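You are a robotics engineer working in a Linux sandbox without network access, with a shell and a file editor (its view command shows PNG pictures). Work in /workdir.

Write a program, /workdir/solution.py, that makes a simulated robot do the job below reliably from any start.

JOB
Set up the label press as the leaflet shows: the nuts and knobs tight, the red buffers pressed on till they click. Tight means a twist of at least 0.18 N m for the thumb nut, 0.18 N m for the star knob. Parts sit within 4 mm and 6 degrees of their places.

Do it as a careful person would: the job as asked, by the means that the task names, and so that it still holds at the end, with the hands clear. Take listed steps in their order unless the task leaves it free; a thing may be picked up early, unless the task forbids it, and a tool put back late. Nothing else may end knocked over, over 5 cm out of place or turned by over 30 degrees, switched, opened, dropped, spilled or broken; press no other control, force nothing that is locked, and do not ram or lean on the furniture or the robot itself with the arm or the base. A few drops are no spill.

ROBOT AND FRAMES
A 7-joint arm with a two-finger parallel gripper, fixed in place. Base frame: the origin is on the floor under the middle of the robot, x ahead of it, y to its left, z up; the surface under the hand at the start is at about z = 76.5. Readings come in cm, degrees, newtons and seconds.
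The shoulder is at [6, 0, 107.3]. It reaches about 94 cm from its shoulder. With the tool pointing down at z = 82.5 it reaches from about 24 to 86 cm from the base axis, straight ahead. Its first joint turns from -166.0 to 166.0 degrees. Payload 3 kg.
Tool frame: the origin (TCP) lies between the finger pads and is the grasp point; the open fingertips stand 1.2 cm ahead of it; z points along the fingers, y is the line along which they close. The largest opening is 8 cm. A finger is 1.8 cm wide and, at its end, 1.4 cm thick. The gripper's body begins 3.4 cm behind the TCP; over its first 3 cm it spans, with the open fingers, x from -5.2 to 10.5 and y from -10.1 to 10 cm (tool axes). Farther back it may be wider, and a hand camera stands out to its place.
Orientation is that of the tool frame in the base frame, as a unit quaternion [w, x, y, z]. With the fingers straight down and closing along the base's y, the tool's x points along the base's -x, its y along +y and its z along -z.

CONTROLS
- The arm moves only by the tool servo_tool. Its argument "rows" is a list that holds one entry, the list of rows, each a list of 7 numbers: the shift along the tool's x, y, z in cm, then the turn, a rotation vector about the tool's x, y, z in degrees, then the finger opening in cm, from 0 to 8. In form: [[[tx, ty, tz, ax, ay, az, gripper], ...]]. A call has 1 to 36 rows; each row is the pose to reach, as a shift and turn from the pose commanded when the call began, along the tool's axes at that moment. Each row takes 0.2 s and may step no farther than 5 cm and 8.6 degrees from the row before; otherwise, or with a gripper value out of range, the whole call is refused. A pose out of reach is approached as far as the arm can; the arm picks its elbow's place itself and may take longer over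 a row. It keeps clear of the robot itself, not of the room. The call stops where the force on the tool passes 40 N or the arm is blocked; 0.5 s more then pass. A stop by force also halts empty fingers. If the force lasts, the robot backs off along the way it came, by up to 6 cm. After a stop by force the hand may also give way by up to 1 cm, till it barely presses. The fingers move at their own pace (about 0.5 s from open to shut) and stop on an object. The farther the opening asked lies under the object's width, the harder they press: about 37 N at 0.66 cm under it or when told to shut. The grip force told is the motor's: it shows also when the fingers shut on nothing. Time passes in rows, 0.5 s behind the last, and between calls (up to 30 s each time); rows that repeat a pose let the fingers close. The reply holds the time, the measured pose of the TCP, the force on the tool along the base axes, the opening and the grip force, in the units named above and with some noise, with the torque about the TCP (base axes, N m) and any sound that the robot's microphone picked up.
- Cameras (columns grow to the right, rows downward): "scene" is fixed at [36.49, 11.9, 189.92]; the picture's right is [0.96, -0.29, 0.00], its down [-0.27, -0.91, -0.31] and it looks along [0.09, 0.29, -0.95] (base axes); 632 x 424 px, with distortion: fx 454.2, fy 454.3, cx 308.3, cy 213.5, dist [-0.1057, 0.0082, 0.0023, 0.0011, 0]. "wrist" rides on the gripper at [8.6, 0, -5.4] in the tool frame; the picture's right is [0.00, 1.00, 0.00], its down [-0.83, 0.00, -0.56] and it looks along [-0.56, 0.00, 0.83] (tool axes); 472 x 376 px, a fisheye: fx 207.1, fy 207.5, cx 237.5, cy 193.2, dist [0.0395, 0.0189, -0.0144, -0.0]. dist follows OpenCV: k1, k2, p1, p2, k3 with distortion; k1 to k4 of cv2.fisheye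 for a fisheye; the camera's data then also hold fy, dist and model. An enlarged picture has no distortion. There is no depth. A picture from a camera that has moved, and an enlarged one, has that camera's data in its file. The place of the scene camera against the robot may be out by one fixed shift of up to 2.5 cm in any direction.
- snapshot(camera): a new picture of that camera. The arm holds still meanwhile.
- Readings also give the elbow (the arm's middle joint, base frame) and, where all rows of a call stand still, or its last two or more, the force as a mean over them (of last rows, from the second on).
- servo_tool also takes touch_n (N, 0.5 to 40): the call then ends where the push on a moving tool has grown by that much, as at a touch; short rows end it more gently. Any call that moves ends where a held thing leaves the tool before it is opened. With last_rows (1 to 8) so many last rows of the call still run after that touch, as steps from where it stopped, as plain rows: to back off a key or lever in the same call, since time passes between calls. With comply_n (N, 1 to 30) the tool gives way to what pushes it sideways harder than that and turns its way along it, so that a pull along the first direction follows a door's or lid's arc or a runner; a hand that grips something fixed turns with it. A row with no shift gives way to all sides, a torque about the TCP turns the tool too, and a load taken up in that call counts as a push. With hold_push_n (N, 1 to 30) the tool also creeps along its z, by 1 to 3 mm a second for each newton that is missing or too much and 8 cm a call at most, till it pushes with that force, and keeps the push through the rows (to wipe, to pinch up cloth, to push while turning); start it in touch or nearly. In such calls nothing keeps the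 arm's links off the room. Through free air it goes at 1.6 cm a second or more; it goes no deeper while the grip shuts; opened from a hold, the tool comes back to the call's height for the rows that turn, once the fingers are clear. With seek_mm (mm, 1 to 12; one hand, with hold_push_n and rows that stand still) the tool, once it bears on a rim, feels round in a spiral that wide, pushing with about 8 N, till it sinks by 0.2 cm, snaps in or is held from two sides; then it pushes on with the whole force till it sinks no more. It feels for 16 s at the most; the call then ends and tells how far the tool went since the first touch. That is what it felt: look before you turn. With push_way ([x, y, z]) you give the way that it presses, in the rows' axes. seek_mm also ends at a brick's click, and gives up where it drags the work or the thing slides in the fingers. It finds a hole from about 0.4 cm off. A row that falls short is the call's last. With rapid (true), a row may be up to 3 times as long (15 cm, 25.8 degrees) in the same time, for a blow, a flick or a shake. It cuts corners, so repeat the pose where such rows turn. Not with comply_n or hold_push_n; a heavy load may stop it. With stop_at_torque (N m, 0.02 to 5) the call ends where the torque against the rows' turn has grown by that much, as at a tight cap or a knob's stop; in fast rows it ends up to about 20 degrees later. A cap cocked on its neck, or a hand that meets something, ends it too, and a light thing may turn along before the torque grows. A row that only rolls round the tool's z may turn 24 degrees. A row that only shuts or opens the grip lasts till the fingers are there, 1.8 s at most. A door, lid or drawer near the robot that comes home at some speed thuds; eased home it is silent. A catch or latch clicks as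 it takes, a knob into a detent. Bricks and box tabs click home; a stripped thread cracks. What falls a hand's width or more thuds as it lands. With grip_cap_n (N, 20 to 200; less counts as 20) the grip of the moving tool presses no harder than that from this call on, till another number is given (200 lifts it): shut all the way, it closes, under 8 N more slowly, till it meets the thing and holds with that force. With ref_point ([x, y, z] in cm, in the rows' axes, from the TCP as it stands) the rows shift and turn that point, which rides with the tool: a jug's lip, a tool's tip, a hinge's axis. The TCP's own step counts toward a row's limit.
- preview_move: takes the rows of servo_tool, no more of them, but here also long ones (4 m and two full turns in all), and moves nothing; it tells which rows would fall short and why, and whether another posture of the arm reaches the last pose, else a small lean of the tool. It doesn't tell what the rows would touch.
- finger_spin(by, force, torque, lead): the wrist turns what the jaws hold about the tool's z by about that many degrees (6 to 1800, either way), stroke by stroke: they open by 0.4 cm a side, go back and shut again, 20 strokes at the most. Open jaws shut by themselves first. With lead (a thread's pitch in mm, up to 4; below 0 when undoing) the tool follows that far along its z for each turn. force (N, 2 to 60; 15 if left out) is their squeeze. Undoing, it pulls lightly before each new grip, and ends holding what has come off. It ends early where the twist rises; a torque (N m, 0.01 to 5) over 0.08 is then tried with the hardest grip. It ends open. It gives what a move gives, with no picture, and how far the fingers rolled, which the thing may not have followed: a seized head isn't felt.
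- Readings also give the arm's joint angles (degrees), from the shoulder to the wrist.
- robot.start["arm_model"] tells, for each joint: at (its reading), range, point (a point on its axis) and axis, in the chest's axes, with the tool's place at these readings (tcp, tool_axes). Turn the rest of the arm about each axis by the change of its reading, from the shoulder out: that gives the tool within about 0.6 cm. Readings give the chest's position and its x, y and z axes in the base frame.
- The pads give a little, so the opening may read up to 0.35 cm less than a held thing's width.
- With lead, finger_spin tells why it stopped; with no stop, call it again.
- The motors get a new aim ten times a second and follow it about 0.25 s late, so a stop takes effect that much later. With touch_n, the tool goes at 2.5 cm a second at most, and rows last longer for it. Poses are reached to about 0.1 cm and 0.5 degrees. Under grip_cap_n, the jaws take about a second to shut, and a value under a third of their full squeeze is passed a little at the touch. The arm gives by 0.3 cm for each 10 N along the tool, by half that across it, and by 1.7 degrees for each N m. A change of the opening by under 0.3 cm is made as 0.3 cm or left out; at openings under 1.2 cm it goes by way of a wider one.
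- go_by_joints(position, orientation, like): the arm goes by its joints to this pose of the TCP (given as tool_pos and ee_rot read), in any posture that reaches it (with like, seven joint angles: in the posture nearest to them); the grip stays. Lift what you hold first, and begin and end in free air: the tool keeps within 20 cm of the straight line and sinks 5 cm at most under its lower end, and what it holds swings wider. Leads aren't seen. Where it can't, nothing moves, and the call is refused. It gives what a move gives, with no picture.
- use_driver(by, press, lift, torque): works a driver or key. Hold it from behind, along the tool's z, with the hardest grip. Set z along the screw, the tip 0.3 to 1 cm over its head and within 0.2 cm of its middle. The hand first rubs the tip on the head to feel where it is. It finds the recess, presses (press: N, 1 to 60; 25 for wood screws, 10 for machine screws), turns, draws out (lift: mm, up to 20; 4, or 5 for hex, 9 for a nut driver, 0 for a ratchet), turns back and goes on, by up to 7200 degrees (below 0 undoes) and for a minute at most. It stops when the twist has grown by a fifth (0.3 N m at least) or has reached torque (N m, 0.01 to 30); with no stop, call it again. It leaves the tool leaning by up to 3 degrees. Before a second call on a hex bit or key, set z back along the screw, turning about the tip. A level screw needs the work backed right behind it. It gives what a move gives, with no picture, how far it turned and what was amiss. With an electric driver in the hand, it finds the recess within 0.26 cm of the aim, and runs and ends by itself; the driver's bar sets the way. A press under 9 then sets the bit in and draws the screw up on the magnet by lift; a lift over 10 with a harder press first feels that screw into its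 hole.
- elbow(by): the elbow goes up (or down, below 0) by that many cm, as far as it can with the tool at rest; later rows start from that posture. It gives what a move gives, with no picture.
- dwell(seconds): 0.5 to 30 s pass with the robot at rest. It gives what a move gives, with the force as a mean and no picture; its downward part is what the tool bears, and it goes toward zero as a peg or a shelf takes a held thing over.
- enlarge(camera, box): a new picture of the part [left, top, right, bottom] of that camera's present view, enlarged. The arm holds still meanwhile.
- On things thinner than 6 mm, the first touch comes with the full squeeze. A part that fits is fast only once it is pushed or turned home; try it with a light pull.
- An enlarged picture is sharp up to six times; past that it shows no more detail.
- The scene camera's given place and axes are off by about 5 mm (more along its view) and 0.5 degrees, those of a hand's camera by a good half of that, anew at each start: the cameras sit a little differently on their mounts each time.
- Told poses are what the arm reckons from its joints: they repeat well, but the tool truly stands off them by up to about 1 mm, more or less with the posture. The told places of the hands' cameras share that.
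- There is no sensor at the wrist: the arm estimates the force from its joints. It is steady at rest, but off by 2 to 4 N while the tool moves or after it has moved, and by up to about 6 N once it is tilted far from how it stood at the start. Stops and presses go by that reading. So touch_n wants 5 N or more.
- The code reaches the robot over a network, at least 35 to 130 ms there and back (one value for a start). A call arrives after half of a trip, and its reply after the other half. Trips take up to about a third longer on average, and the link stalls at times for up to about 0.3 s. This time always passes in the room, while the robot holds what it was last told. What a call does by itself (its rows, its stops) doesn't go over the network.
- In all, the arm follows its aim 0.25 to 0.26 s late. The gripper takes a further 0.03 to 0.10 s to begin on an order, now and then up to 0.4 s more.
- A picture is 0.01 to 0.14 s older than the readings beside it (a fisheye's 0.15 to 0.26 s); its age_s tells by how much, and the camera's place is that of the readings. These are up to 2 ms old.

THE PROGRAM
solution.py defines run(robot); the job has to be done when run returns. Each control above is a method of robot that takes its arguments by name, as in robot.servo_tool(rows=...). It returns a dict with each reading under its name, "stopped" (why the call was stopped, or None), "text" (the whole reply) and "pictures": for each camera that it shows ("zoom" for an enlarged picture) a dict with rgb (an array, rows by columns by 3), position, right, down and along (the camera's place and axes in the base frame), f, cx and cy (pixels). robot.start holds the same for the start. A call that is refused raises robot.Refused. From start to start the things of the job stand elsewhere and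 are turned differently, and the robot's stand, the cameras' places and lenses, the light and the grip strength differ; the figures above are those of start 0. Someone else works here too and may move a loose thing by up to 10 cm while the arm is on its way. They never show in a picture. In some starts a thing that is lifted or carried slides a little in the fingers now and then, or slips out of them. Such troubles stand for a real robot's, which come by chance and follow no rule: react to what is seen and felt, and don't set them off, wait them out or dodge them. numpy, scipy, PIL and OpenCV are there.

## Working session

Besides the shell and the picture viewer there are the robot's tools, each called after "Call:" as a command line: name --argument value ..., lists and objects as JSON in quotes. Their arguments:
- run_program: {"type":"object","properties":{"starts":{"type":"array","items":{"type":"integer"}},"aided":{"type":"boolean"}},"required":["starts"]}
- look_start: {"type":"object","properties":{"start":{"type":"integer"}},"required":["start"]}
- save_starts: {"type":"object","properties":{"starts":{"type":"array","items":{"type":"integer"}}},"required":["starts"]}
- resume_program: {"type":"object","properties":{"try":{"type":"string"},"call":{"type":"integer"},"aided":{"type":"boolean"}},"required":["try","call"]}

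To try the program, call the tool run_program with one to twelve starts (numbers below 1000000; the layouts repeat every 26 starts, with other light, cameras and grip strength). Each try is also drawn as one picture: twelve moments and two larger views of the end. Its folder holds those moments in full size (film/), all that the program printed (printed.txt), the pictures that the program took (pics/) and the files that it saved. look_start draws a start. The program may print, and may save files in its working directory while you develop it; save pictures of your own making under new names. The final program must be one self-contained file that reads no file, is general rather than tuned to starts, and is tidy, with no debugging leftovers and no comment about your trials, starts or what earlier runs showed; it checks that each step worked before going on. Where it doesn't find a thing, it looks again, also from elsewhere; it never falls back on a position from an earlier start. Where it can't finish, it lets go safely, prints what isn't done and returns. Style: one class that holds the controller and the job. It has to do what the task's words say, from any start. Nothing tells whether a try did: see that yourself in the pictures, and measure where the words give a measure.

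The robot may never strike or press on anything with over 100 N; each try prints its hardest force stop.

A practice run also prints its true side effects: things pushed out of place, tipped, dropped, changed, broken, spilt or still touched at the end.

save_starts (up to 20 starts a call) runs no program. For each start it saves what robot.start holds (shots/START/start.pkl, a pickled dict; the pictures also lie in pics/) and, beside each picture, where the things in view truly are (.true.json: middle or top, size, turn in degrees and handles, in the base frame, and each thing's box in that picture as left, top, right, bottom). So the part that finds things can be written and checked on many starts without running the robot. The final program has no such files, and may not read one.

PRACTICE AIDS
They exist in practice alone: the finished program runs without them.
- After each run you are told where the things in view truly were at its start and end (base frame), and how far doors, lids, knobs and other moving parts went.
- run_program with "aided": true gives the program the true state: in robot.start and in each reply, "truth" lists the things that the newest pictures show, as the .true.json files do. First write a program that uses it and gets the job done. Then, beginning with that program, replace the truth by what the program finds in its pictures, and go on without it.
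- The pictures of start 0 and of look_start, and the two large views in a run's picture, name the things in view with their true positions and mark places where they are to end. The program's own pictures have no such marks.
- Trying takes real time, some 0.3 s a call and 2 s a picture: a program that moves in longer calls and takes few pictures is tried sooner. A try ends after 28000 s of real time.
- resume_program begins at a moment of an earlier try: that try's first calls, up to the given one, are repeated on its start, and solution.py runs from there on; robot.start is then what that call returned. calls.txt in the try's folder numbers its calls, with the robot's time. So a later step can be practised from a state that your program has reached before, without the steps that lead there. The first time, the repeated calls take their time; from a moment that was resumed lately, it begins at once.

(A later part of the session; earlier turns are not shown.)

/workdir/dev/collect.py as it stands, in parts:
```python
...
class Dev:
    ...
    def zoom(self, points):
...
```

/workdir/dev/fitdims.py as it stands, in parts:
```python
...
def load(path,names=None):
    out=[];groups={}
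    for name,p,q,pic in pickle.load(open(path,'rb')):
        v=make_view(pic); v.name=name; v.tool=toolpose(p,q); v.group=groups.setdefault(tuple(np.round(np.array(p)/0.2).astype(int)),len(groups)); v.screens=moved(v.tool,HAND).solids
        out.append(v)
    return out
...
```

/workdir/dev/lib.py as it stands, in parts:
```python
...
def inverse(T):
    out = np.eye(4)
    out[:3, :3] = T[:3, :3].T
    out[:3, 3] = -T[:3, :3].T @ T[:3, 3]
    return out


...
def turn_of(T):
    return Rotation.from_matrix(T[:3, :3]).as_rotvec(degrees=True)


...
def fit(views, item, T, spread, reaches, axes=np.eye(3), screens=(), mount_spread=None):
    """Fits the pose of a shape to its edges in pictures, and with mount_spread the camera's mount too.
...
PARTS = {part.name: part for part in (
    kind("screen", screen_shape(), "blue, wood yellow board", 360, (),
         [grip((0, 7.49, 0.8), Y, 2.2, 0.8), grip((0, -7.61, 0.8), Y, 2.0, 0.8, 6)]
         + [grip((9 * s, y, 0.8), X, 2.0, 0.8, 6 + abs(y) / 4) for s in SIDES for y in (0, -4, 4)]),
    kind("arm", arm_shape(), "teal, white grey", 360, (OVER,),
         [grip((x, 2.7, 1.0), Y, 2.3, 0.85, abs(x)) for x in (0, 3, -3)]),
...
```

Call:
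resume_program --try "011_start1" --call 124

```text
start 1: the program ran to its end; ended at 407 s after 13 calls; force stops 0; side effects: none; picture: runs/012_start1/film.png
truly, at the start (base frame, cm): bearing block middle [78.0, 37.8, 76.0], turned 52.0 degrees; bearing strap middle [55.4, 6.9, 75.0], turned 58.0 degrees; guide peg middle [44.1, 17.9, 77.2], turned -166.0 degrees; bearing block middle [47.7, 23.2, 76.0], turned -155.0 degrees; bearing strap middle [71.3, 9.0, 75.0], turned -73.0 degrees; guide peg middle [67.8, 23.1, 77.2], turned 166.0 degrees; hinge arm middle [6.2, 62.4, 76.4], turned -45.0 degrees; label platen middle [57.6, 15.2, 75.3], turned -50.0 degrees; label screen middle [17.9, 82.2, 75.3], turned 156.0 degrees; screen clamp middle [3.6, 53.1, 75.0], turned -45.0 degrees; label squeegee middle [70.0, 40.8, 77.2], turned -136.0 degrees; sealed ink pot middle [81.7, 13.2, 76.6], turned 162.0 degrees; thumb nut middle [31.5, 21.2, 75.2], turned 147.0 degrees; rubber buffer middle [68.4, 3.6, 75.4], turned -146.0 degrees; thumb nut middle [64.3, 0.4, 75.2], turned -111.0 degrees; rubber buffer middle [54.6, 29.7, 75.4], turned 86.0 degrees
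truly, at the end (base frame, cm): bearing block middle [35.3, 54.4, 78.0], turned 135.0 degrees; bearing strap middle [35.4, 54.4, 80.0], turned 135.0 degrees; guide peg middle [44.1, 17.9, 77.2], turned -166.0 degrees; bearing block middle [47.4, 42.4, 78.0], turned 135.0 degrees; bearing strap middle [47.4, 42.5, 80.0], turned -45.0 degrees; guide peg middle [67.8, 23.1, 77.2], turned 166.0 degrees; hinge arm middle [39.4, 46.5, 79.6], turned -45.0 degrees; label platen middle [57.6, 15.2, 75.3], turned -50.0 degrees; label screen middle [17.9, 82.2, 75.3], turned 156.0 degrees; screen clamp middle [3.6, 53.1, 75.0], turned -45.0 degrees; label squeegee middle [70.0, 40.8, 77.2], turned -136.0 degrees; sealed ink pot middle [81.7, 13.2, 76.6], turned 162.0 degrees; thumb nut middle [31.5, 21.2, 75.2], turned 147.0 degrees; rubber buffer middle [68.4, 3.6, 75.4], turned -146.0 degrees; thumb nut middle [48.7, 43.8, 81.2], turned 113.0 degrees; rubber buffer middle [54.6, 29.7, 75.4], turned 86.0 degrees
.5]
lowered t 250.2 gap 0.651 off [ 0.05 -0.03] F [-1.1, -0.9, 2.5] M [0.09, -0.03, 0.06] w 2.35 roll 179 j7 [11.7, 38.5, 35.0, 111.2, -33.4, 41.4, -157.8] stopped in row 5: the force on the tool changed by as much as was asked; the commanded pose now lies on the row's line, as far along as the tool got
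roll0 t 252.4 gap 0.631 off [ 0.17 -0.03] F [-0.1, -0.3, 3.5] M [-0.14, 0.2, -0.06] w 2.35 roll 109 j7 [22.8, 34.8, 23.2, 111.8, -21.4, 38.5, -95.2] None
roll1 t 254.5 gap 0.622 off [ 0.12 -0.15] F [0.4, -1.0, 6.0] M [0.04, 0.18, -0.11] w 2.35 roll 39 j7 [35.2, 32.4, 10.5, 112.7, -10.1, 36.3, -32.3] None
roll2 t 256.5 gap 0.642 off [-0.01  0.03] F [-1.0, 1.3, 6.0] M [0.35, 0.01, -0.13] w 2.35 roll -31 j7 [47.6, 32.0, -2.0, 112.8, 1.8, 35.7, 29.8] None
roll3 t 258.7 gap 0.602 off [-0.1  -0.05] F [-0.4, 0.4, 6.1] M [0.18, 0.09, -0.16] w 2.35 roll -101 j7 [60.1, 32.9, -14.7, 112.7, 13.5, 36.4, 92.0] None
time: 258.7
tool_pos: [48.8, 43.67, 82.35]
ee_rot: [-0.001, 0.464, 0.886, -0.003]
force: [-0.4, 0.4, 6.1]
torque: [0.18, 0.09, -0.16]
width: 2.35
grip_force: 28.9
joint angles: [60.1, 32.9, -14.7, 112.7, 13.5, 36.4, 92.0]
elbow: [19.7, 19.7, 129.51]
joints allow a turn about the tool's z of: [50.0, -340.0]
chest position: [-0.01, 0.0, 107.3]
chest axes: [[1.0, 0.0, 0.0001], [0.0, 1.0, 0.0], [-0.0001, 0.0, 1.0]]
spin0 t 305.1 gap 0.453 off [-0.2  0.1] F [0.7, -1.1, 0.7] M [0.15, 0.27, -0.08] w 3.76 roll -101 j7 [56.2, 32.6, -10.6, 112.7, 10.8, 36.0, 94.2] None
0, 0.0, 1.0]]
fingers rolled: 720.0
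strokes: 5
spin1 t 353.7 gap 0.312 off [-0.2  0.1] F [1.0, 0.5, 0.5] M [0.01, 0.08, -0.11] w 3.76 roll -102 j7 [56.1, 32.6, -10.5, 113.2, 11.2, 34.9, 94.1] None
0, 0.0, 1.0]]
fingers rolled: 720.0
strokes: 5
spin2 t 407.2 gap 0.171 off [-0.04  0.06] F [2.2, -1.2, 1.0] M [0.15, 0.28, -0.01] w 3.7 roll 42 j7 [28.8, 33.7, 16.8, 113.0, -14.0, 35.3, -32.8] the twist at the wrist rose to the torque asked for
0, 0.0, 1.0]]
fingers rolled: 612.0
strokes: 6
stopped: the twist at the wrist rose to the torque asked for
time: 407.2
tool_pos: [48.74, 43.79, 81.92]
ee_rot: [0.0, -0.69, 0.724, 0.01]
force: [2.2, -1.2, 1.0]
mean force: [1.89, -1.25, 0.92]
torque: [0.15, 0.28, -0.01]
width: 3.7
grip_force: 0.1
joint angles: [28.8, 33.7, 16.8, 113.0, -14.0, 35.3, -32.8]
elbow: [26.01, 13.7, 129.21]
chest position: [0.0, 0.0, 107.3]
chest axes: [[1.0, 0.0, 0.0], [0.0, 1.0, 0.0], [0.0, 0.0, 1.0]]
fingers rolled: 612.0
strokes: 6
stopped: the twist at the wrist rose to the torque asked for
```

```bash
cd /workdir; ls -la --time-style=full-iso runs/012_start1 runs/012_start1/pics | head -40; head -3 runs/012_start1/printed.txt | cut -c1-600
```

```text
runs/012_start1:
total 1616
drwxr-xr-x  4 agent agent    4096 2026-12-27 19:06:23.916623058 +0000 .
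drwxr-xr-x 20 agent agent    4096 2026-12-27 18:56:29.156649768 +0000 ..
-rw-r--r--  1 agent agent    2859 1970-01-01 00:00:00.000000000 +0000 calls.txt
drwxr-xr-x  2 agent agent    4096 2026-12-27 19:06:23.904623059 +0000 film
-rw-r--r--  1 agent agent 1535155 1970-01-01 00:00:00.000000000 +0000 film.png
drwxr-xr-x  2 agent agent    4096 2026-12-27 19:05:59.714537099 +0000 pics
-rw-r--r--  1 agent agent    3117 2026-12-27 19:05:59.732624145 +0000 printed.txt
-rw-r--r--  1 agent agent   78390 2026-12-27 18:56:29.169278264 +0000 solution.py
-rw-r--r--  1 agent agent   10326 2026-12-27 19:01:55.308635121 +0000 state_124_lower.pkl

runs/012_start1/pics:
total 1208
drwxr-xr-x 2 agent agent   4096 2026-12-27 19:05:59.714537099 +0000 .
drwxr-xr-x 4 agent agent   4096 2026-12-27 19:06:23.916623058 +0000 ..
-rw-r--r-- 1 agent agent    201 1970-01-01 00:00:00.000000000 +0000 156_zoom.json
-rw-r--r-- 1 agent agent 231977 1970-01-01 00:00:00.000000000 +0000 156_zoom.png
-rw-r--r-- 1 agent agent    197 1970-01-01 00:00:00.000000000 +0000 161_zoom.json
-rw-r--r-- 1 agent agent 235880 1970-01-01 00:00:00.000000000 +0000 161_zoom.png
-rw-r--r-- 1 agent agent    198 1970-01-01 00:00:00.000000000 +0000 164_zoom.json
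-rw-r--r-- 1 agent agent 237764 1970-01-01 00:00:00.000000000 +0000 164_zoom.png
-rw-r--r-- 1 agent agent    196 1970-01-01 00:00:00.000000000 +0000 167_zoom.json
-rw-r--r-- 1 agent agent 241902 1970-01-01 00:00:00.000000000 +0000 167_zoom.png
-rw-r--r-- 1 agent agent    197 1970-01-01 00:00:00.000000000 +0000 170_zoom.json
-rw-r--r-- 1 agent agent 248568 1970-01-01 00:00:00.000000000 +0000 170_zoom.png
dict_keys(['stopped', 'text', 'time', 'tool_pos', 'ee_rot', 'force', 'torque', 'width', 'grip_force', 'joint angles', 'elbow', "joints allow a turn about the tool's z of", 'chest position', 'chest axes', 'pictures', 'arm_model'])
start t 248.6 gap 0.922 off [-0.23  0.03] F [-0.4, -0.9, 2.0] M [0.08, 0.05, -0.1] w 2.35 roll 179 j7 [11.1, 38.1, 35.6, 111.8, -32.7, 41.0, -158.3] None
   stopped: stopped in row 5: the force on the tool changed by as much as was asked; the commanded pose now lies on the row's line, as far along as the tool got
```

View /workdir/runs/012_start1/film.png

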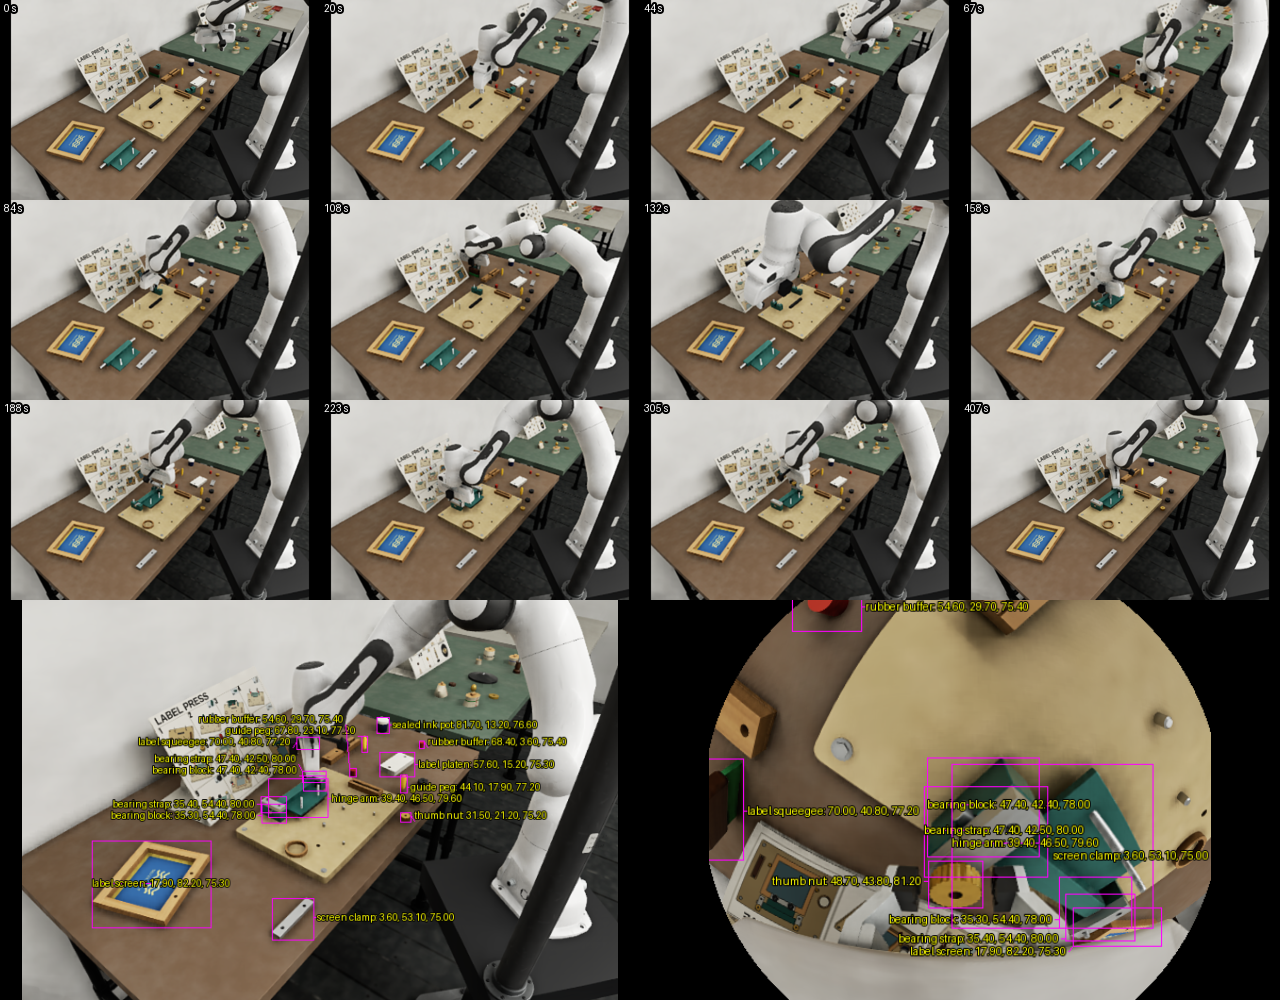

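```bash
cd /workdir; ls runs; ls dev pics; ls runs/00[1-5]*/ | head -80
```

```text
002_start0
004_start0
005_start0
006_start0
007_start1
008_start2
009_start0
009_start1
010_start12
010_start15
010_start3
010_start5
010_start6
010_start8
010_start9
011_start1
011_start10
012_start1
dev:
base.py
board0.pkl
build.py
collect.py
colours.pkl
colours.py
e1.py
e2.py
e3.py
e4.py
fit_board.py
fit_board2.py
fit_parts.py
fitdims.py
geo.py
hooks.py
ims.pkl
lib.py
m1.png
m2.png
m3.png
m4.png
mont.py
pick.py
show.py
t1.py
t2.py
testrec.py
util.py
view0.py
x1.py

pics:
runs/002_start0/:
calls.txt
film
film.png
pics
printed.txt
solution.py

runs/004_start0/:
calls.txt
film
film.png
pics
printed.txt
solution.py

runs/005_start0/:
calls.txt
film
film.png
pics
printed.txt
solution.py
```

```bash
cd /workdir; for d in 002 004 005; do echo $d; ls runs/${d}_start0/pics | grep png | tr '\n' ' '; echo; done; cat dev/mont.py dev/util.py
```

```text
002
000_scene.png 000_wrist.png 001_zoom.png 002_zoom.png 003_zoom.png 004_zoom.png 005_zoom.png 006_zoom.png 007_zoom.png 008_zoom.png 009_zoom.png 010_zoom.png 011_zoom.png 012_zoom.png 013_zoom.png 
004
000_scene.png 000_wrist.png 002_wrist.png 003_zoom.png 004_zoom.png 005_zoom.png 006_zoom.png 007_zoom.png 010_wrist.png 011_zoom.png 012_zoom.png 013_zoom.png 014_zoom.png 015_zoom.png 017_wrist.png 018_zoom.png 019_zoom.png 020_zoom.png 021_zoom.png 022_zoom.png 025_wrist.png 026_zoom.png 027_zoom.png 028_zoom.png 029_zoom.png 030_zoom.png 
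005
000_scene.png 000_wrist.png 002_zoom.png 003_zoom.png 004_zoom.png 005_zoom.png 006_zoom.png 007_zoom.png 008_zoom.png 009_zoom.png 010_zoom.png 013_zoom.png 014_zoom.png 015_zoom.png 016_zoom.png 017_zoom.png 018_zoom.png 019_zoom.png 020_zoom.png 022_zoom.png 023_zoom.png 024_zoom.png 025_zoom.png 026_zoom.png 027_zoom.png 028_zoom.png 029_zoom.png 030_zoom.png 033_zoom.png 034_zoom.png 035_zoom.png 036_zoom.png 037_zoom.png 038_zoom.png 040_zoom.png 041_zoom.png 042_zoom.png 044_zoom.png 045_zoom.png 046_zoom.png 047_zoom.png 048_zoom.png 049_zoom.png 050_zoom.png 051_zoom.png 054_zoom.png 055_zoom.png 056_zoom.png 057_zoom.png 058_zoom.png 059_zoom.png 060_zoom.png 061_zoom.png 063_zoom.png 064_zoom.png 065_zoom.png 067_zoom.png 068_zoom.png 069_zoom.png 070_zoom.png 071_zoom.png 074_zoom.png 075_zoom.png 076_zoom.png 077_zoom.png 078_zoom.png 079_zoom.png 080_zoom.png 081_zoom.png 082_zoom.png 084_zoom.png 086_zoom.png 088_zoom.png 091_zoom.png 093_zoom.png 095_zoom.png 097_zoom.png 099_zoom.png 102_zoom.png 104_zoom.png 106_zoom.png 108_zoom.png 110_zoom.png 113_zoom.png 115_zoom.png 117_zoom.png 119_zoom.png 121_zoom.png 124_zoom.png 126_zoom.png 128_zoom.png 130_zoom.png 132_zoom.png 135_zoom.png 137_zoom.png 139_zoom.png 141_zoom.png 143_zoom.png 146_zoom.png 148_zoom.png 
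import sys, cv2, numpy as np
def mont(files, out, cols=2, scale=1.0):
    ims=[cv2.imread(f) if isinstance(f,str) else f for f in files]
    if scale!=1: ims=[cv2.resize(i,None,fx=scale,fy=scale,interpolation=cv2.INTER_AREA if scale<1 else cv2.INTER_CUBIC) for i in ims]
    h=max(i.shape[0] for i in ims); w=max(i.shape[1] for i in ims)
    rows=(len(ims)+cols-1)//cols
    M=np.zeros((rows*h,cols*w,3),np.uint8)
    for k,i in enumerate(ims):
        r,c=divmod(k,cols); M[r*h:r*h+i.shape[0],c*w:c*w+i.shape[1]]=i
    cv2.imwrite(out,M)
if __name__=='__main__':
    mont(sys.argv[4:],sys.argv[1],int(sys.argv[2]),float(sys.argv[3]))
import sys,pickle,json,glob,time
sys.path.insert(0,'/workdir/dev')
from mont import mont
import cv2, numpy as np
def drawfit(view,items,scale=1,colour=(255,0,255),screens=()):
    import solution as S
    im=np.ascontiguousarray(view.rgb[:,:,::-1])
    if scale!=1: im=cv2.resize(im,None,fx=scale,fy=scale,interpolation=cv2.INTER_CUBIC)
    for item,T in items:
        e=S.find_edges(view,item,T,0.01,[*view.hand,*screens])
        if len(e.index):
            for p in S.project(view,S.apply(T,e.points)):
                cv2.circle(im,(int(round(((p[0]+.5)*scale-.5)*16)),int(round(((p[1]+.5)*scale-.5)*16))),10,colour,-1,cv2.LINE_AA,4)
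    return im
def truth(s):
    import solution as S
    th={}
    for c in ('scene','wrist'):
        for t in json.load(open(f'/workdir/shots/{s%26}/pics/000_{c}.true.json'))['things']: th[(t['name'],tuple(t['centre']))]=t
    out=[]
    for (n,c),t in th.items():
        k=n.split()[-1]
        out.append((k,S.upright(c[0],c[1],74.38,t['yaw']),t))
    return out
def hullmask(view,solids,T):
    import solution as S
    m=np.zeros(view.rgb.shape[:2],np.uint8)
    for s in solids:
        w=S.apply(T,s.corners)
        if S.apply(S.inverse(view.T),w)[:,2].min()<1: continue
        cv2.fillConvexPoly(m,cv2.convexHull((S.project(view,w)*16).astype(np.int32)),1,shift=4)
    return m
```

```bash
cd /workdir; python3 dev/mont.py dev/m1.png 3 1.0 runs/005_start0/pics/00[2-9]_zoom.png runs/005_start0/pics/010_zoom.png; python3 -c "
import cv2;print(cv2.imread('/workdir/dev/m1.png').shape)"
```

```text
(1416, 1416, 3)
```

View /workdir/dev/m1.png

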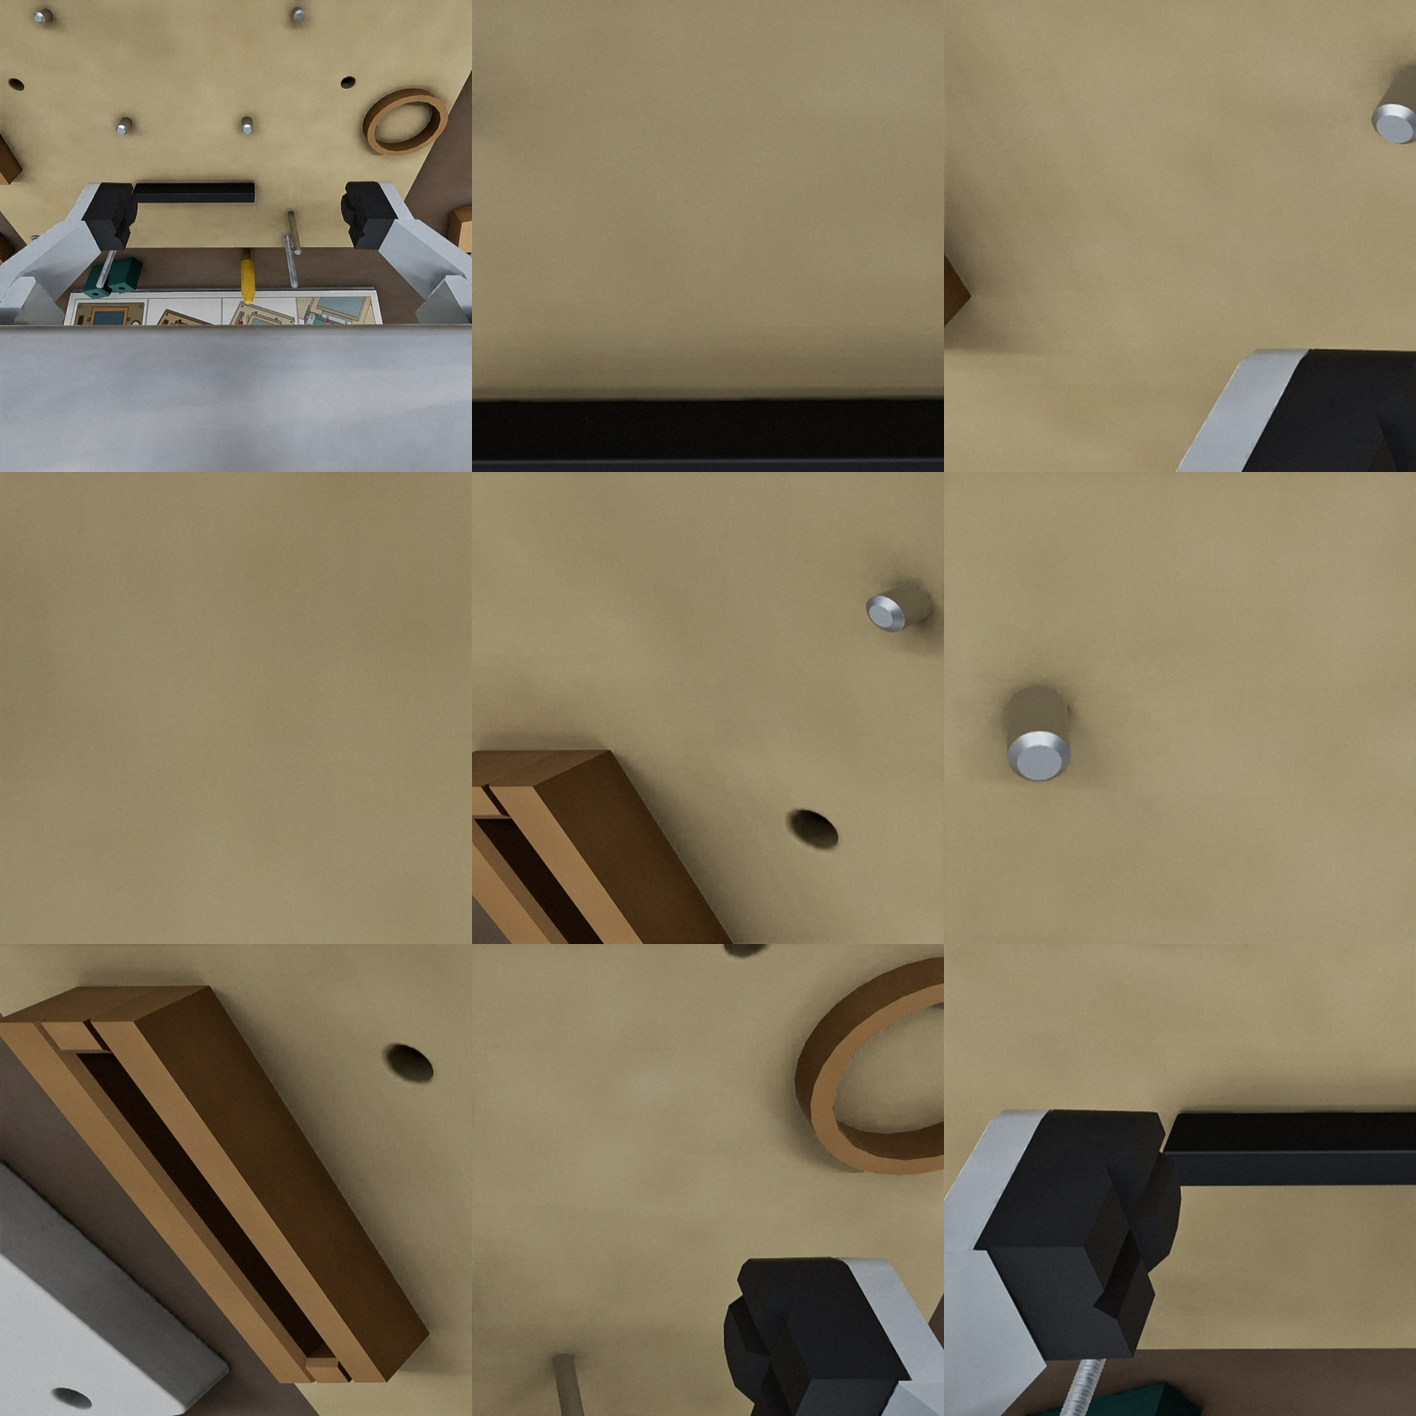

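```bash
cd /workdir; python3 dev/mont.py dev/m1.png 4 0.7 runs/004_start0/pics/00[3-7]_zoom.png runs/004_start0/pics/01[1-5]_zoom.png runs/004_start0/pics/01[89]_zoom.png runs/004_start0/pics/02[0-2]_zoom.png runs/004_start0/pics/026_zoom.png
```

```text
(no output)
```

View /workdir/dev/m1.png

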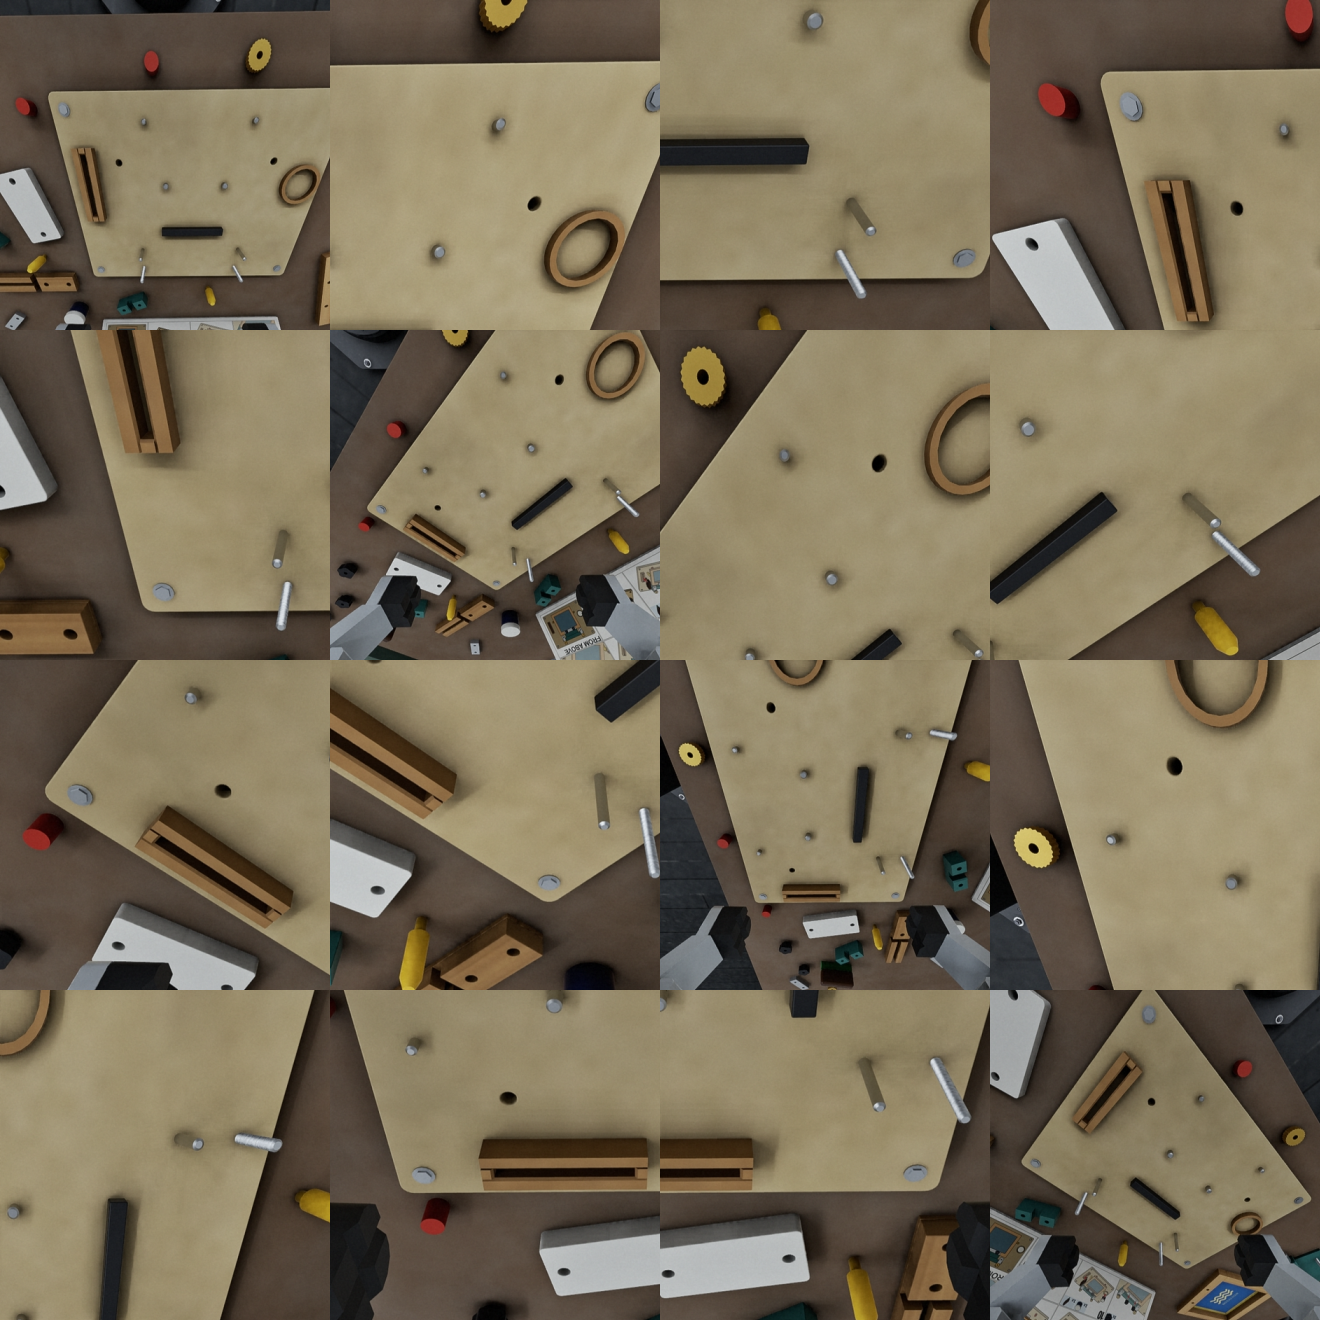

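```bash
cd /workdir; python3 - <<'EOF'
import cv2,glob
for f in sorted(glob.glob('runs/002_start0/pics/*zoom.png')): print(f, cv2.imread(f).shape)
EOF
python3 dev/mont.py dev/m1.png 3 0.8 runs/002_start0/pics/00[1-9]_zoom.png
```

```text
runs/002_start0/pics/001_zoom.png (421, 632, 3)
runs/002_start0/pics/002_zoom.png (421, 632, 3)
runs/002_start0/pics/003_zoom.png (421, 632, 3)
runs/002_start0/pics/004_zoom.png (421, 632, 3)
runs/002_start0/pics/005_zoom.png (421, 632, 3)
runs/002_start0/pics/006_zoom.png (421, 632, 3)
runs/002_start0/pics/007_zoom.png (421, 632, 3)
runs/002_start0/pics/008_zoom.png (421, 632, 3)
runs/002_start0/pics/009_zoom.png (421, 632, 3)
runs/002_start0/pics/010_zoom.png (421, 632, 3)
runs/002_start0/pics/011_zoom.png (472, 472, 3)
runs/002_start0/pics/012_zoom.png (472, 472, 3)
runs/002_start0/pics/013_zoom.png (472, 472, 3)
```

View /workdir/dev/m1.png

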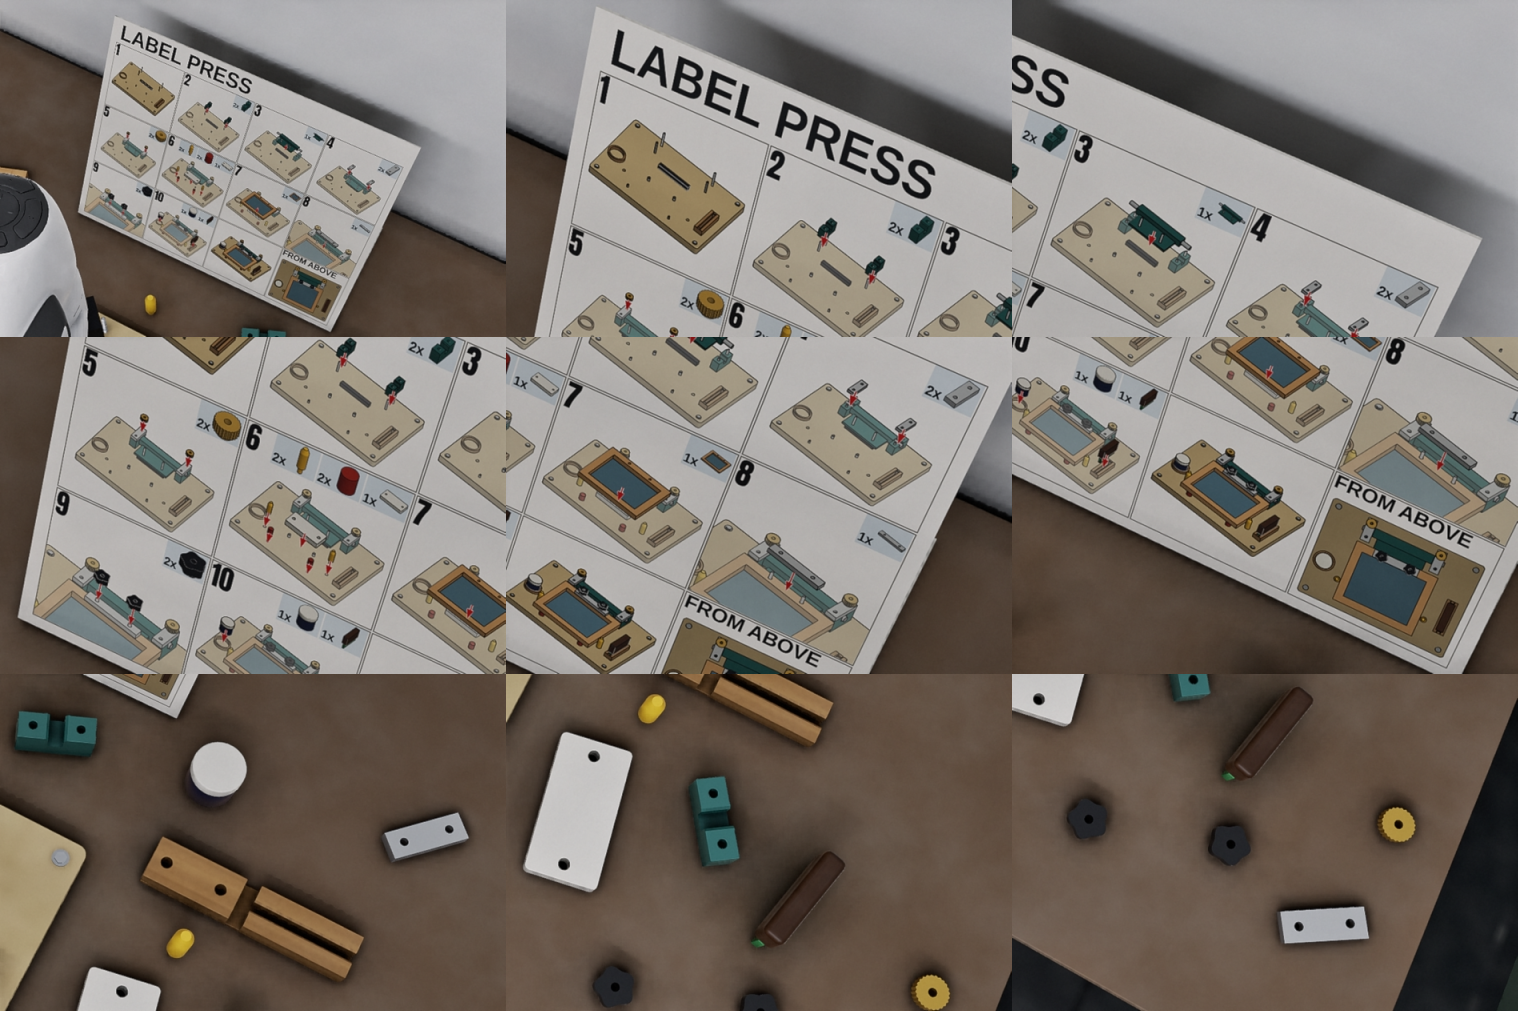

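```bash
cd /workdir; python3 - <<'EOF'
import cv2
im=cv2.imread('runs/002_start0/pics/006_zoom.png')
cv2.imwrite('dev/m1.png',cv2.resize(im[20:421,0:600],None,fx=2.5,fy=2.5,interpolation=cv2.INTER_CUBIC))
EOF
python3 dev/mont.py dev/m2.png 4 0.7 runs/004_start0/pics/02[7-9]_zoom.png runs/004_start0/pics/030_zoom.png; ls runs/006_start0/pics | grep -c png; ls runs/009_start0/pics runs/007_start1/pics | grep png | tr '\n' ' ' | cut -c1-600
```

```text
108
000_scene.png 000_wrist.png 002_zoom.png 005_zoom.png 007_zoom.png 010_zoom.png 013_zoom.png 015_zoom.png 018_zoom.png 021_zoom.png 023_zoom.png 024_zoom.png 026_zoom.png 028_zoom.png 031_zoom.png 000_scene.png 000_wrist.png 002_wrist.png 003_zoom.png 006_zoom.png 008_zoom.png 011_zoom.png 013_zoom.png 016_zoom.png 018_zoom.png 022_wrist.png 023_zoom.png 025_wrist.png 026_zoom.png 029_wrist.png 030_zoom.png 032_wrist.png 033_zoom.png 035_wrist.png 036_zoom.png 039_wrist.png 040_zoom.png 042_wrist.png 043_zoom.png 046_wrist.png 047_zoom.png 049_wrist.png 050_zoom.png 
```

View /workdir/dev/m1.png

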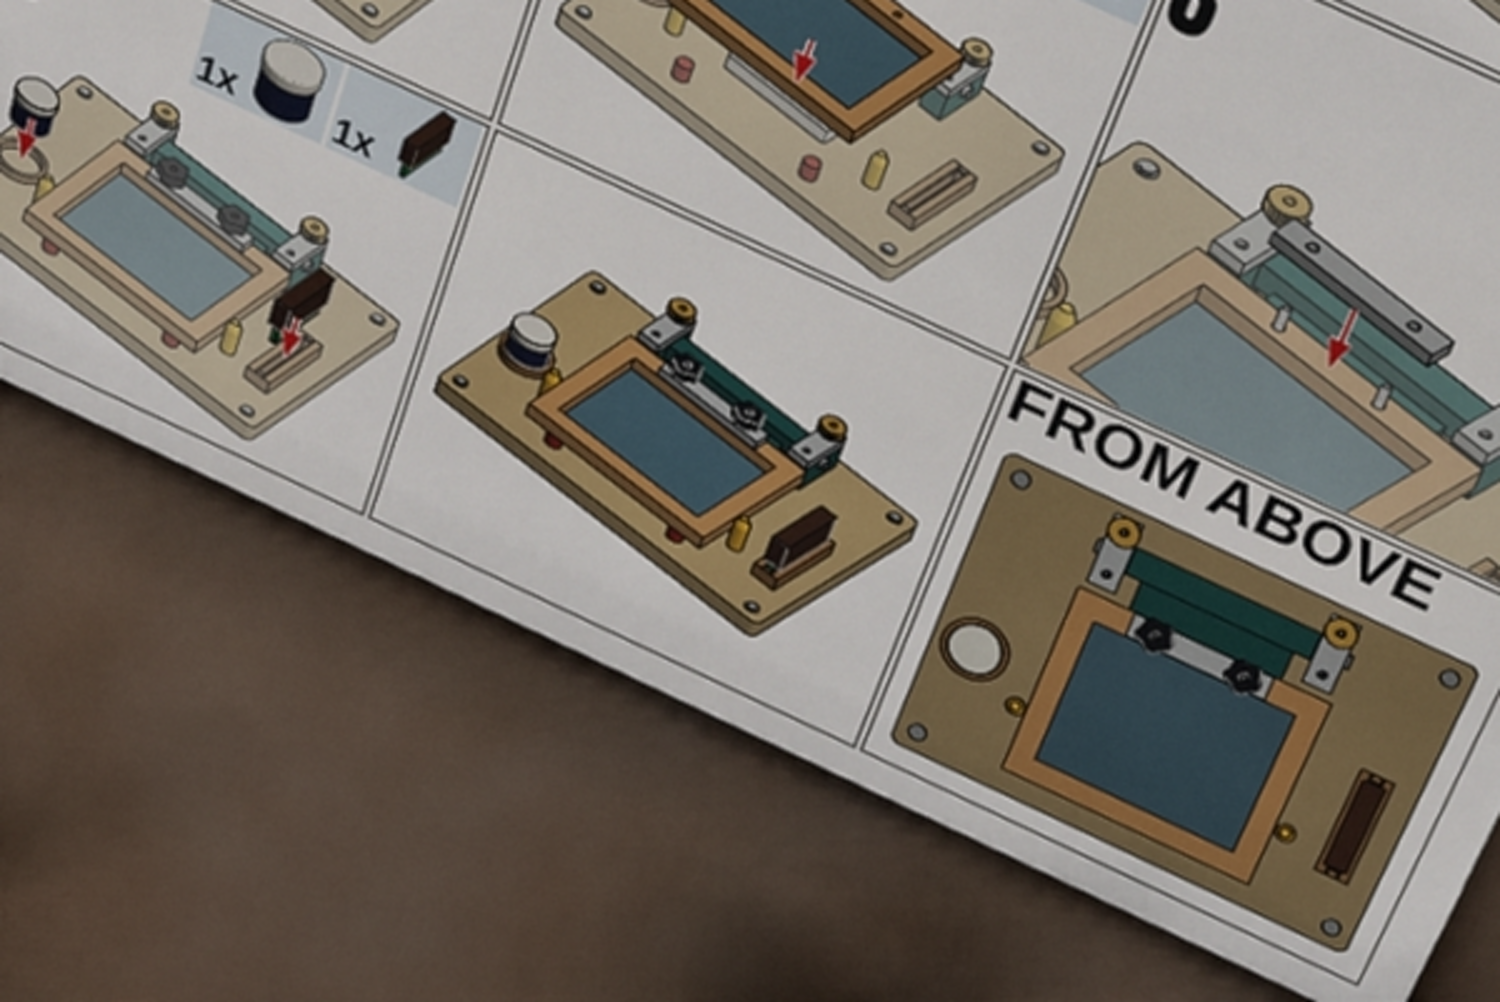

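```bash
cd /workdir; export OMP_NUM_THREADS=1 OPENBLAS_NUM_THREADS=1; grep -E "board|in hand|lowered|placed" runs/011_start10/printed.txt | cut -c1-120; ls runs/011_start1/pics | grep json | head -24 | tr '\n' ' '; cat runs/011_start1/pics/002_wrist.json; python3 - <<'EOF'
import json,glob
for s in range(16):
    th=json.load(open(f'/workdir/shots/{s}/pics/000_scene.true.json'))
    print(s, [ (t['name'].split()[-1], t['centre'][2]) for t in th['things'] if t['name'].split()[-1] in('block','platen')], [k for k in th if k!='things'])
EOF
```

```text
board [34.47 41.73 76.41] support 0.73
   in hand support 0.87 [ 0.07  0.05 -0.04  0.09 -0.17  0.08]
   lowered: gap 0.06 off [-0.05 -0.02] [-0.1 -0.1  0.1] F [1.0, -0.1, 2.8]
   placed support 0.89 [0.14 0.03 0.04] [ 0.1 -0.2  0.1]
   in hand support 0.95 [ 0.22  0.05  0.01  0.11 -0.43  0.3 ]
   lowered: gap 0.09 off [0.06 0.05] [ 0.   0.  -0.1] F [-1.1, -0.3, 3.2]
   placed support 0.92 [-0.11  0.04  0.03] [-0.2  0.  -0.1]
   in hand support 0.79 [ 0.14  0.02 -0.01 -0.13 -0.22  0.04]
   lowered: gap 0.05 off [0.02 0.12] [-0.3  0.2  0.1] F [0.4, -0.2, 0.0]
   placed support 0.84 [-0.1   0.04  0.05] [0.1 0.3 0.2]
   in hand support 0.86 [ 0.05  0.05 -0.05 -0.   -0.88 -0.05]
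   lowered: gap 0.06 off [-0.02 -0.1 ] [ 0.2 -0.   0. ] F [-1.2, -0.2, 3.0]
   placed support 0.93 [ 0.04 -0.06  0.09] [ 0.2 -0.2  0. ]
   in hand support 0.88 [-0.01  0.05 -0.05 -0.02 -0.52 -0.19]
   lowered: gap 0.04 off [-0.01  0.01] [ 0.1 -0.1  0. ] F [-0.3, -1.1, 3.2]
   placed support 0.94 [0.02 0.06 0.11] [ 0.  -0.1 -0.2]
   in hand support 0.88 [ 0.05  0.05 -0.    0.2  -0.22 -0.  ]
   lowered: gap 0.54 off [-0.07 -0.09] [0.5 0.1 0. ] F [0.3, 1.3, 2.6]
    self.install(name, self.placed(host).T @ upright(*place))
000_scene.json 000_wrist.json 002_wrist.json 005_wrist.json 006_zoom.json 008_wrist.json 009_zoom.json 012_wrist.json 013_zoom.json 015_wrist.json 016_zoom.json 019_wrist.json 020_zoom.json 024_wrist.json 026_zoom.json 029_zoom.json 032_zoom.json 034_zoom.json 037_zoom.json 039_zoom.json 042_zoom.json 045_zoom.json 051_zoom.json 059_zoom.json {"position": [35.04, 40.78, 114.52], "right": [0.0024, 1.0, 0.0026], "down": [0.9378, -0.0031, 0.3472], "along": [0.3473, 0.0016, -0.9378], "f": 207.1, "cx": 237.5, "cy": 193.2, "fy": 207.5, "dist": [0.0395, 0.0189, -0.0144, -0.0], "model": "fisheye", "age_s": 0.189}0 [('block', 76.0), ('block', 76.0), ('platen', 75.3)] ['time_s']
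1 [('block', 76.0), ('block', 76.0), ('platen', 75.3)] ['time_s']
2 [('block', 76.0), ('block', 76.0), ('platen', 75.3)] ['time_s']
3 [('block', 76.0), ('block', 76.0), ('platen', 75.3)] ['time_s']
4 [('block', 76.0), ('block', 76.0), ('platen', 75.3)] ['time_s']
5 [('block', 76.0), ('block', 76.0), ('platen', 75.3)] ['time_s']
6 [('block', 76.0), ('block', 76.0), ('platen', 75.3)] ['time_s']
7 [('block', 76.0), ('block', 76.0), ('platen', 75.3)] ['time_s']
8 [('block', 76.0), ('block', 76.0), ('platen', 75.3)] ['time_s']
9 [('block', 76.0), ('block', 76.0), ('platen', 75.3)] ['time_s']
10 [('block', 76.0), ('block', 76.0), ('platen', 75.3)] ['time_s']
11 [('block', 76.0), ('block', 76.0), ('platen', 75.3)] ['time_s']
12 [('block', 76.0), ('block', 76.0), ('platen', 75.3)] ['time_s']
13 [('block', 76.0), ('block', 76.0), ('platen', 75.3)] ['time_s']
14 [('block', 76.0), ('block', 76.0), ('platen', 75.3)] ['time_s']
15 [('block', 76.0), ('block', 76.0), ('platen', 75.3)] ['time_s']
```

```bash
cd /workdir; export OMP_NUM_THREADS=1 OPENBLAS_NUM_THREADS=1; cat >> dev/util.py <<'EOF'
def loadview(v):
    import lib as S
    v=S.Record(**v); v.light=cv2.GaussianBlur(v.rgb.astype(np.float32)**S.GAMMA,(0,0),0.7); return v
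EOF
cat > dev/t3.py <<'EOF'
import sys; sys.path.insert(0,'/workdir/dev')
from util import *
import lib as S
np.set_printoptions(precision=2,suppress=True,linewidth=150)
for run in ('011_start1','011_start10'):
    st=pickle.load(open(sorted(glob.glob(f'/workdir/runs/{run}/state_*end.pkl'))[0],'rb'))
    print(run,'mount',st['mount'][:3,3],S.turn_of(st['mount']),'board',st['things'][0]['T'][:3,3],S.turn_of(st['things'][0]['T']))
    for f in sorted(glob.glob(f'/workdir/runs/{run}/f*_*.pkl')):
        if not any(k in f for k in('pick','check_hold','confirm')): continue
        d=pickle.load(open(f,'rb')); v=loadview(d['views'][0]); part=S.PARTS[d['name']]
        o=S.fit([v],part.shape,d['out'].T,(.3,.3,.3,.3,.3,2),(0.12,0.1,0.08,0.06,0.05),d['tool'][:3,:3],screens=d['k'].get('screens',()))
        print(f.split('/')[-1][:28].ljust(28),'%.2f'%o.support,(S.inverse(d['tool'])@o.T)[:3,3]-(S.inverse(d['tool'])@d['T'])[:3,3],o.change[3:])
EOF
python3 dev/t3.py
```

```text
011_start1 mount [ 0.3  -0.03 -0.58] [0.07 0.06 0.22] board [34.75 41.68 76.45] [  0.    -0.   -45.06]
f036_pick_block.pkl          0.94 [-0.06 -0.01 -0.02] [-0.01  0.07  0.02]
f041_check_hold_block.pkl    0.98 [-0.16 -0.06  0.02] [ 0.03 -0.03  0.06]
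f047_confirm_block.pkl       1.00 [-0.   -0.05  0.02] [ 0.03 -0.02  0.06]
f052_pick_block.pkl          0.90 [-0.05  0.01 -0.02] [-0.01  0.06  0.03]
f057_check_hold_block.pkl    0.79 [-0.16 -0.06  0.  ] [0.02 0.01 0.04]
f065_confirm_block.pkl       0.93 [0.05 0.16 0.04] [-0.02 -0.02 -0.02]
f069_pick_arm.pkl            0.82 [-0.06 -0.   -0.02] [ 0.16 -0.02 -0.  ]
f074_check_hold_arm.pkl      0.94 [-0.16 -0.09 -0.03] [0.16 0.07 0.02]
f082_confirm_arm.pkl         0.88 [ 0.09  0.06 -0.06] [0.04 0.05 0.02]
f086_pick_strap.pkl          0.99 [-0.02 -0.05 -0.08] [-0.01 -0.01 -0.03]
f091_check_hold_strap.pkl    0.98 [ 0.07 -0.06 -0.1 ] [-0.    0.07 -0.04]
f097_confirm_strap.pkl       0.98 [ 0.04  0.08 -0.07] [-0.    0.    0.01]
f101_pick_strap.pkl          1.00 [-0.    0.04 -0.1 ] [-0.   -0.02  0.  ]
f106_check_hold_strap.pkl    0.96 [-0.01 -0.07 -0.07] [-0.01  0.04 -0.  ]
f114_confirm_strap.pkl       0.99 [ 0.24  0.06 -0.07] [-0.01  0.04 -0.01]
f118_pick_nut.pkl            0.96 [-0.18  0.    0.12] [-0.    0.02  0.  ]
f123_check_hold_nut.pkl      0.94 [-0.25 -0.06  0.06] [-0.01 -0.05  0.01]
011_start10 mount [-0.01  0.07  0.73] [ 0.03  0.32 -0.21] board [34.47 41.73 76.41] [ -0.     0.   -45.07]
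f038_pick_block.pkl          0.89 [-0.11 -0.03 -0.01] [ 0.   -0.03  0.02]
f043_check_hold_block.pkl    0.88 [ 0.09  0.06 -0.06] [-0.04 -0.01 -0.06]
f049_confirm_block.pkl       0.89 [-0.2   0.06  0.04] [-0.01 -0.03  0.01]
f053_pick_block.pkl          0.73 [-0.04  0.06  0.02] [-0.01  0.03  0.02]
f058_check_hold_block.pkl    0.95 [0.22 0.05 0.01] [-0.02 -0.01 -0.01]
f064_confirm_block.pkl       0.92 [-0.2   0.02  0.06] [-0.02 -0.02 -0.02]
f068_pick_arm.pkl            0.79 [-0.02 -0.02 -0.05] [ 0.16 -0.12 -0.04]
f073_check_hold_arm.pkl      0.87 [ 0.19  0.02 -0.04] [ 0.08  0.04 -0.01]
f079_confirm_arm.pkl         0.80 [-0.15  0.1   0.02] [ 0.05 -0.05  0.13]
f083_pick_strap.pkl          1.00 [ 0.03  0.01 -0.11] [-0.   -0.01  0.  ]
f088_check_hold_strap.pkl    0.87 [ 0.17  0.05 -0.13] [-0.01  0.06  0.1 ]
f094_confirm_strap.pkl       0.93 [-0.06  0.04 -0.03] [-0.   -0.01 -0.01]
f098_pick_strap.pkl          1.00 [-0.01  0.   -0.1 ] [-0.   -0.01 -0.  ]
f103_check_hold_strap.pkl    0.88 [ 0.11  0.05 -0.13] [0.   0.11 0.08]
f109_confirm_strap.pkl       0.94 [-0.02  0.04 -0.08] [-0.    0.   -0.01]
f113_pick_nut.pkl            0.95 [-0.19  0.01  0.08] [-0.    0.01  0.  ]
f118_check_hold_nut.pkl      0.88 [ 0.08  0.05 -0.02] [ 0.01 -0.    0.  ]
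```

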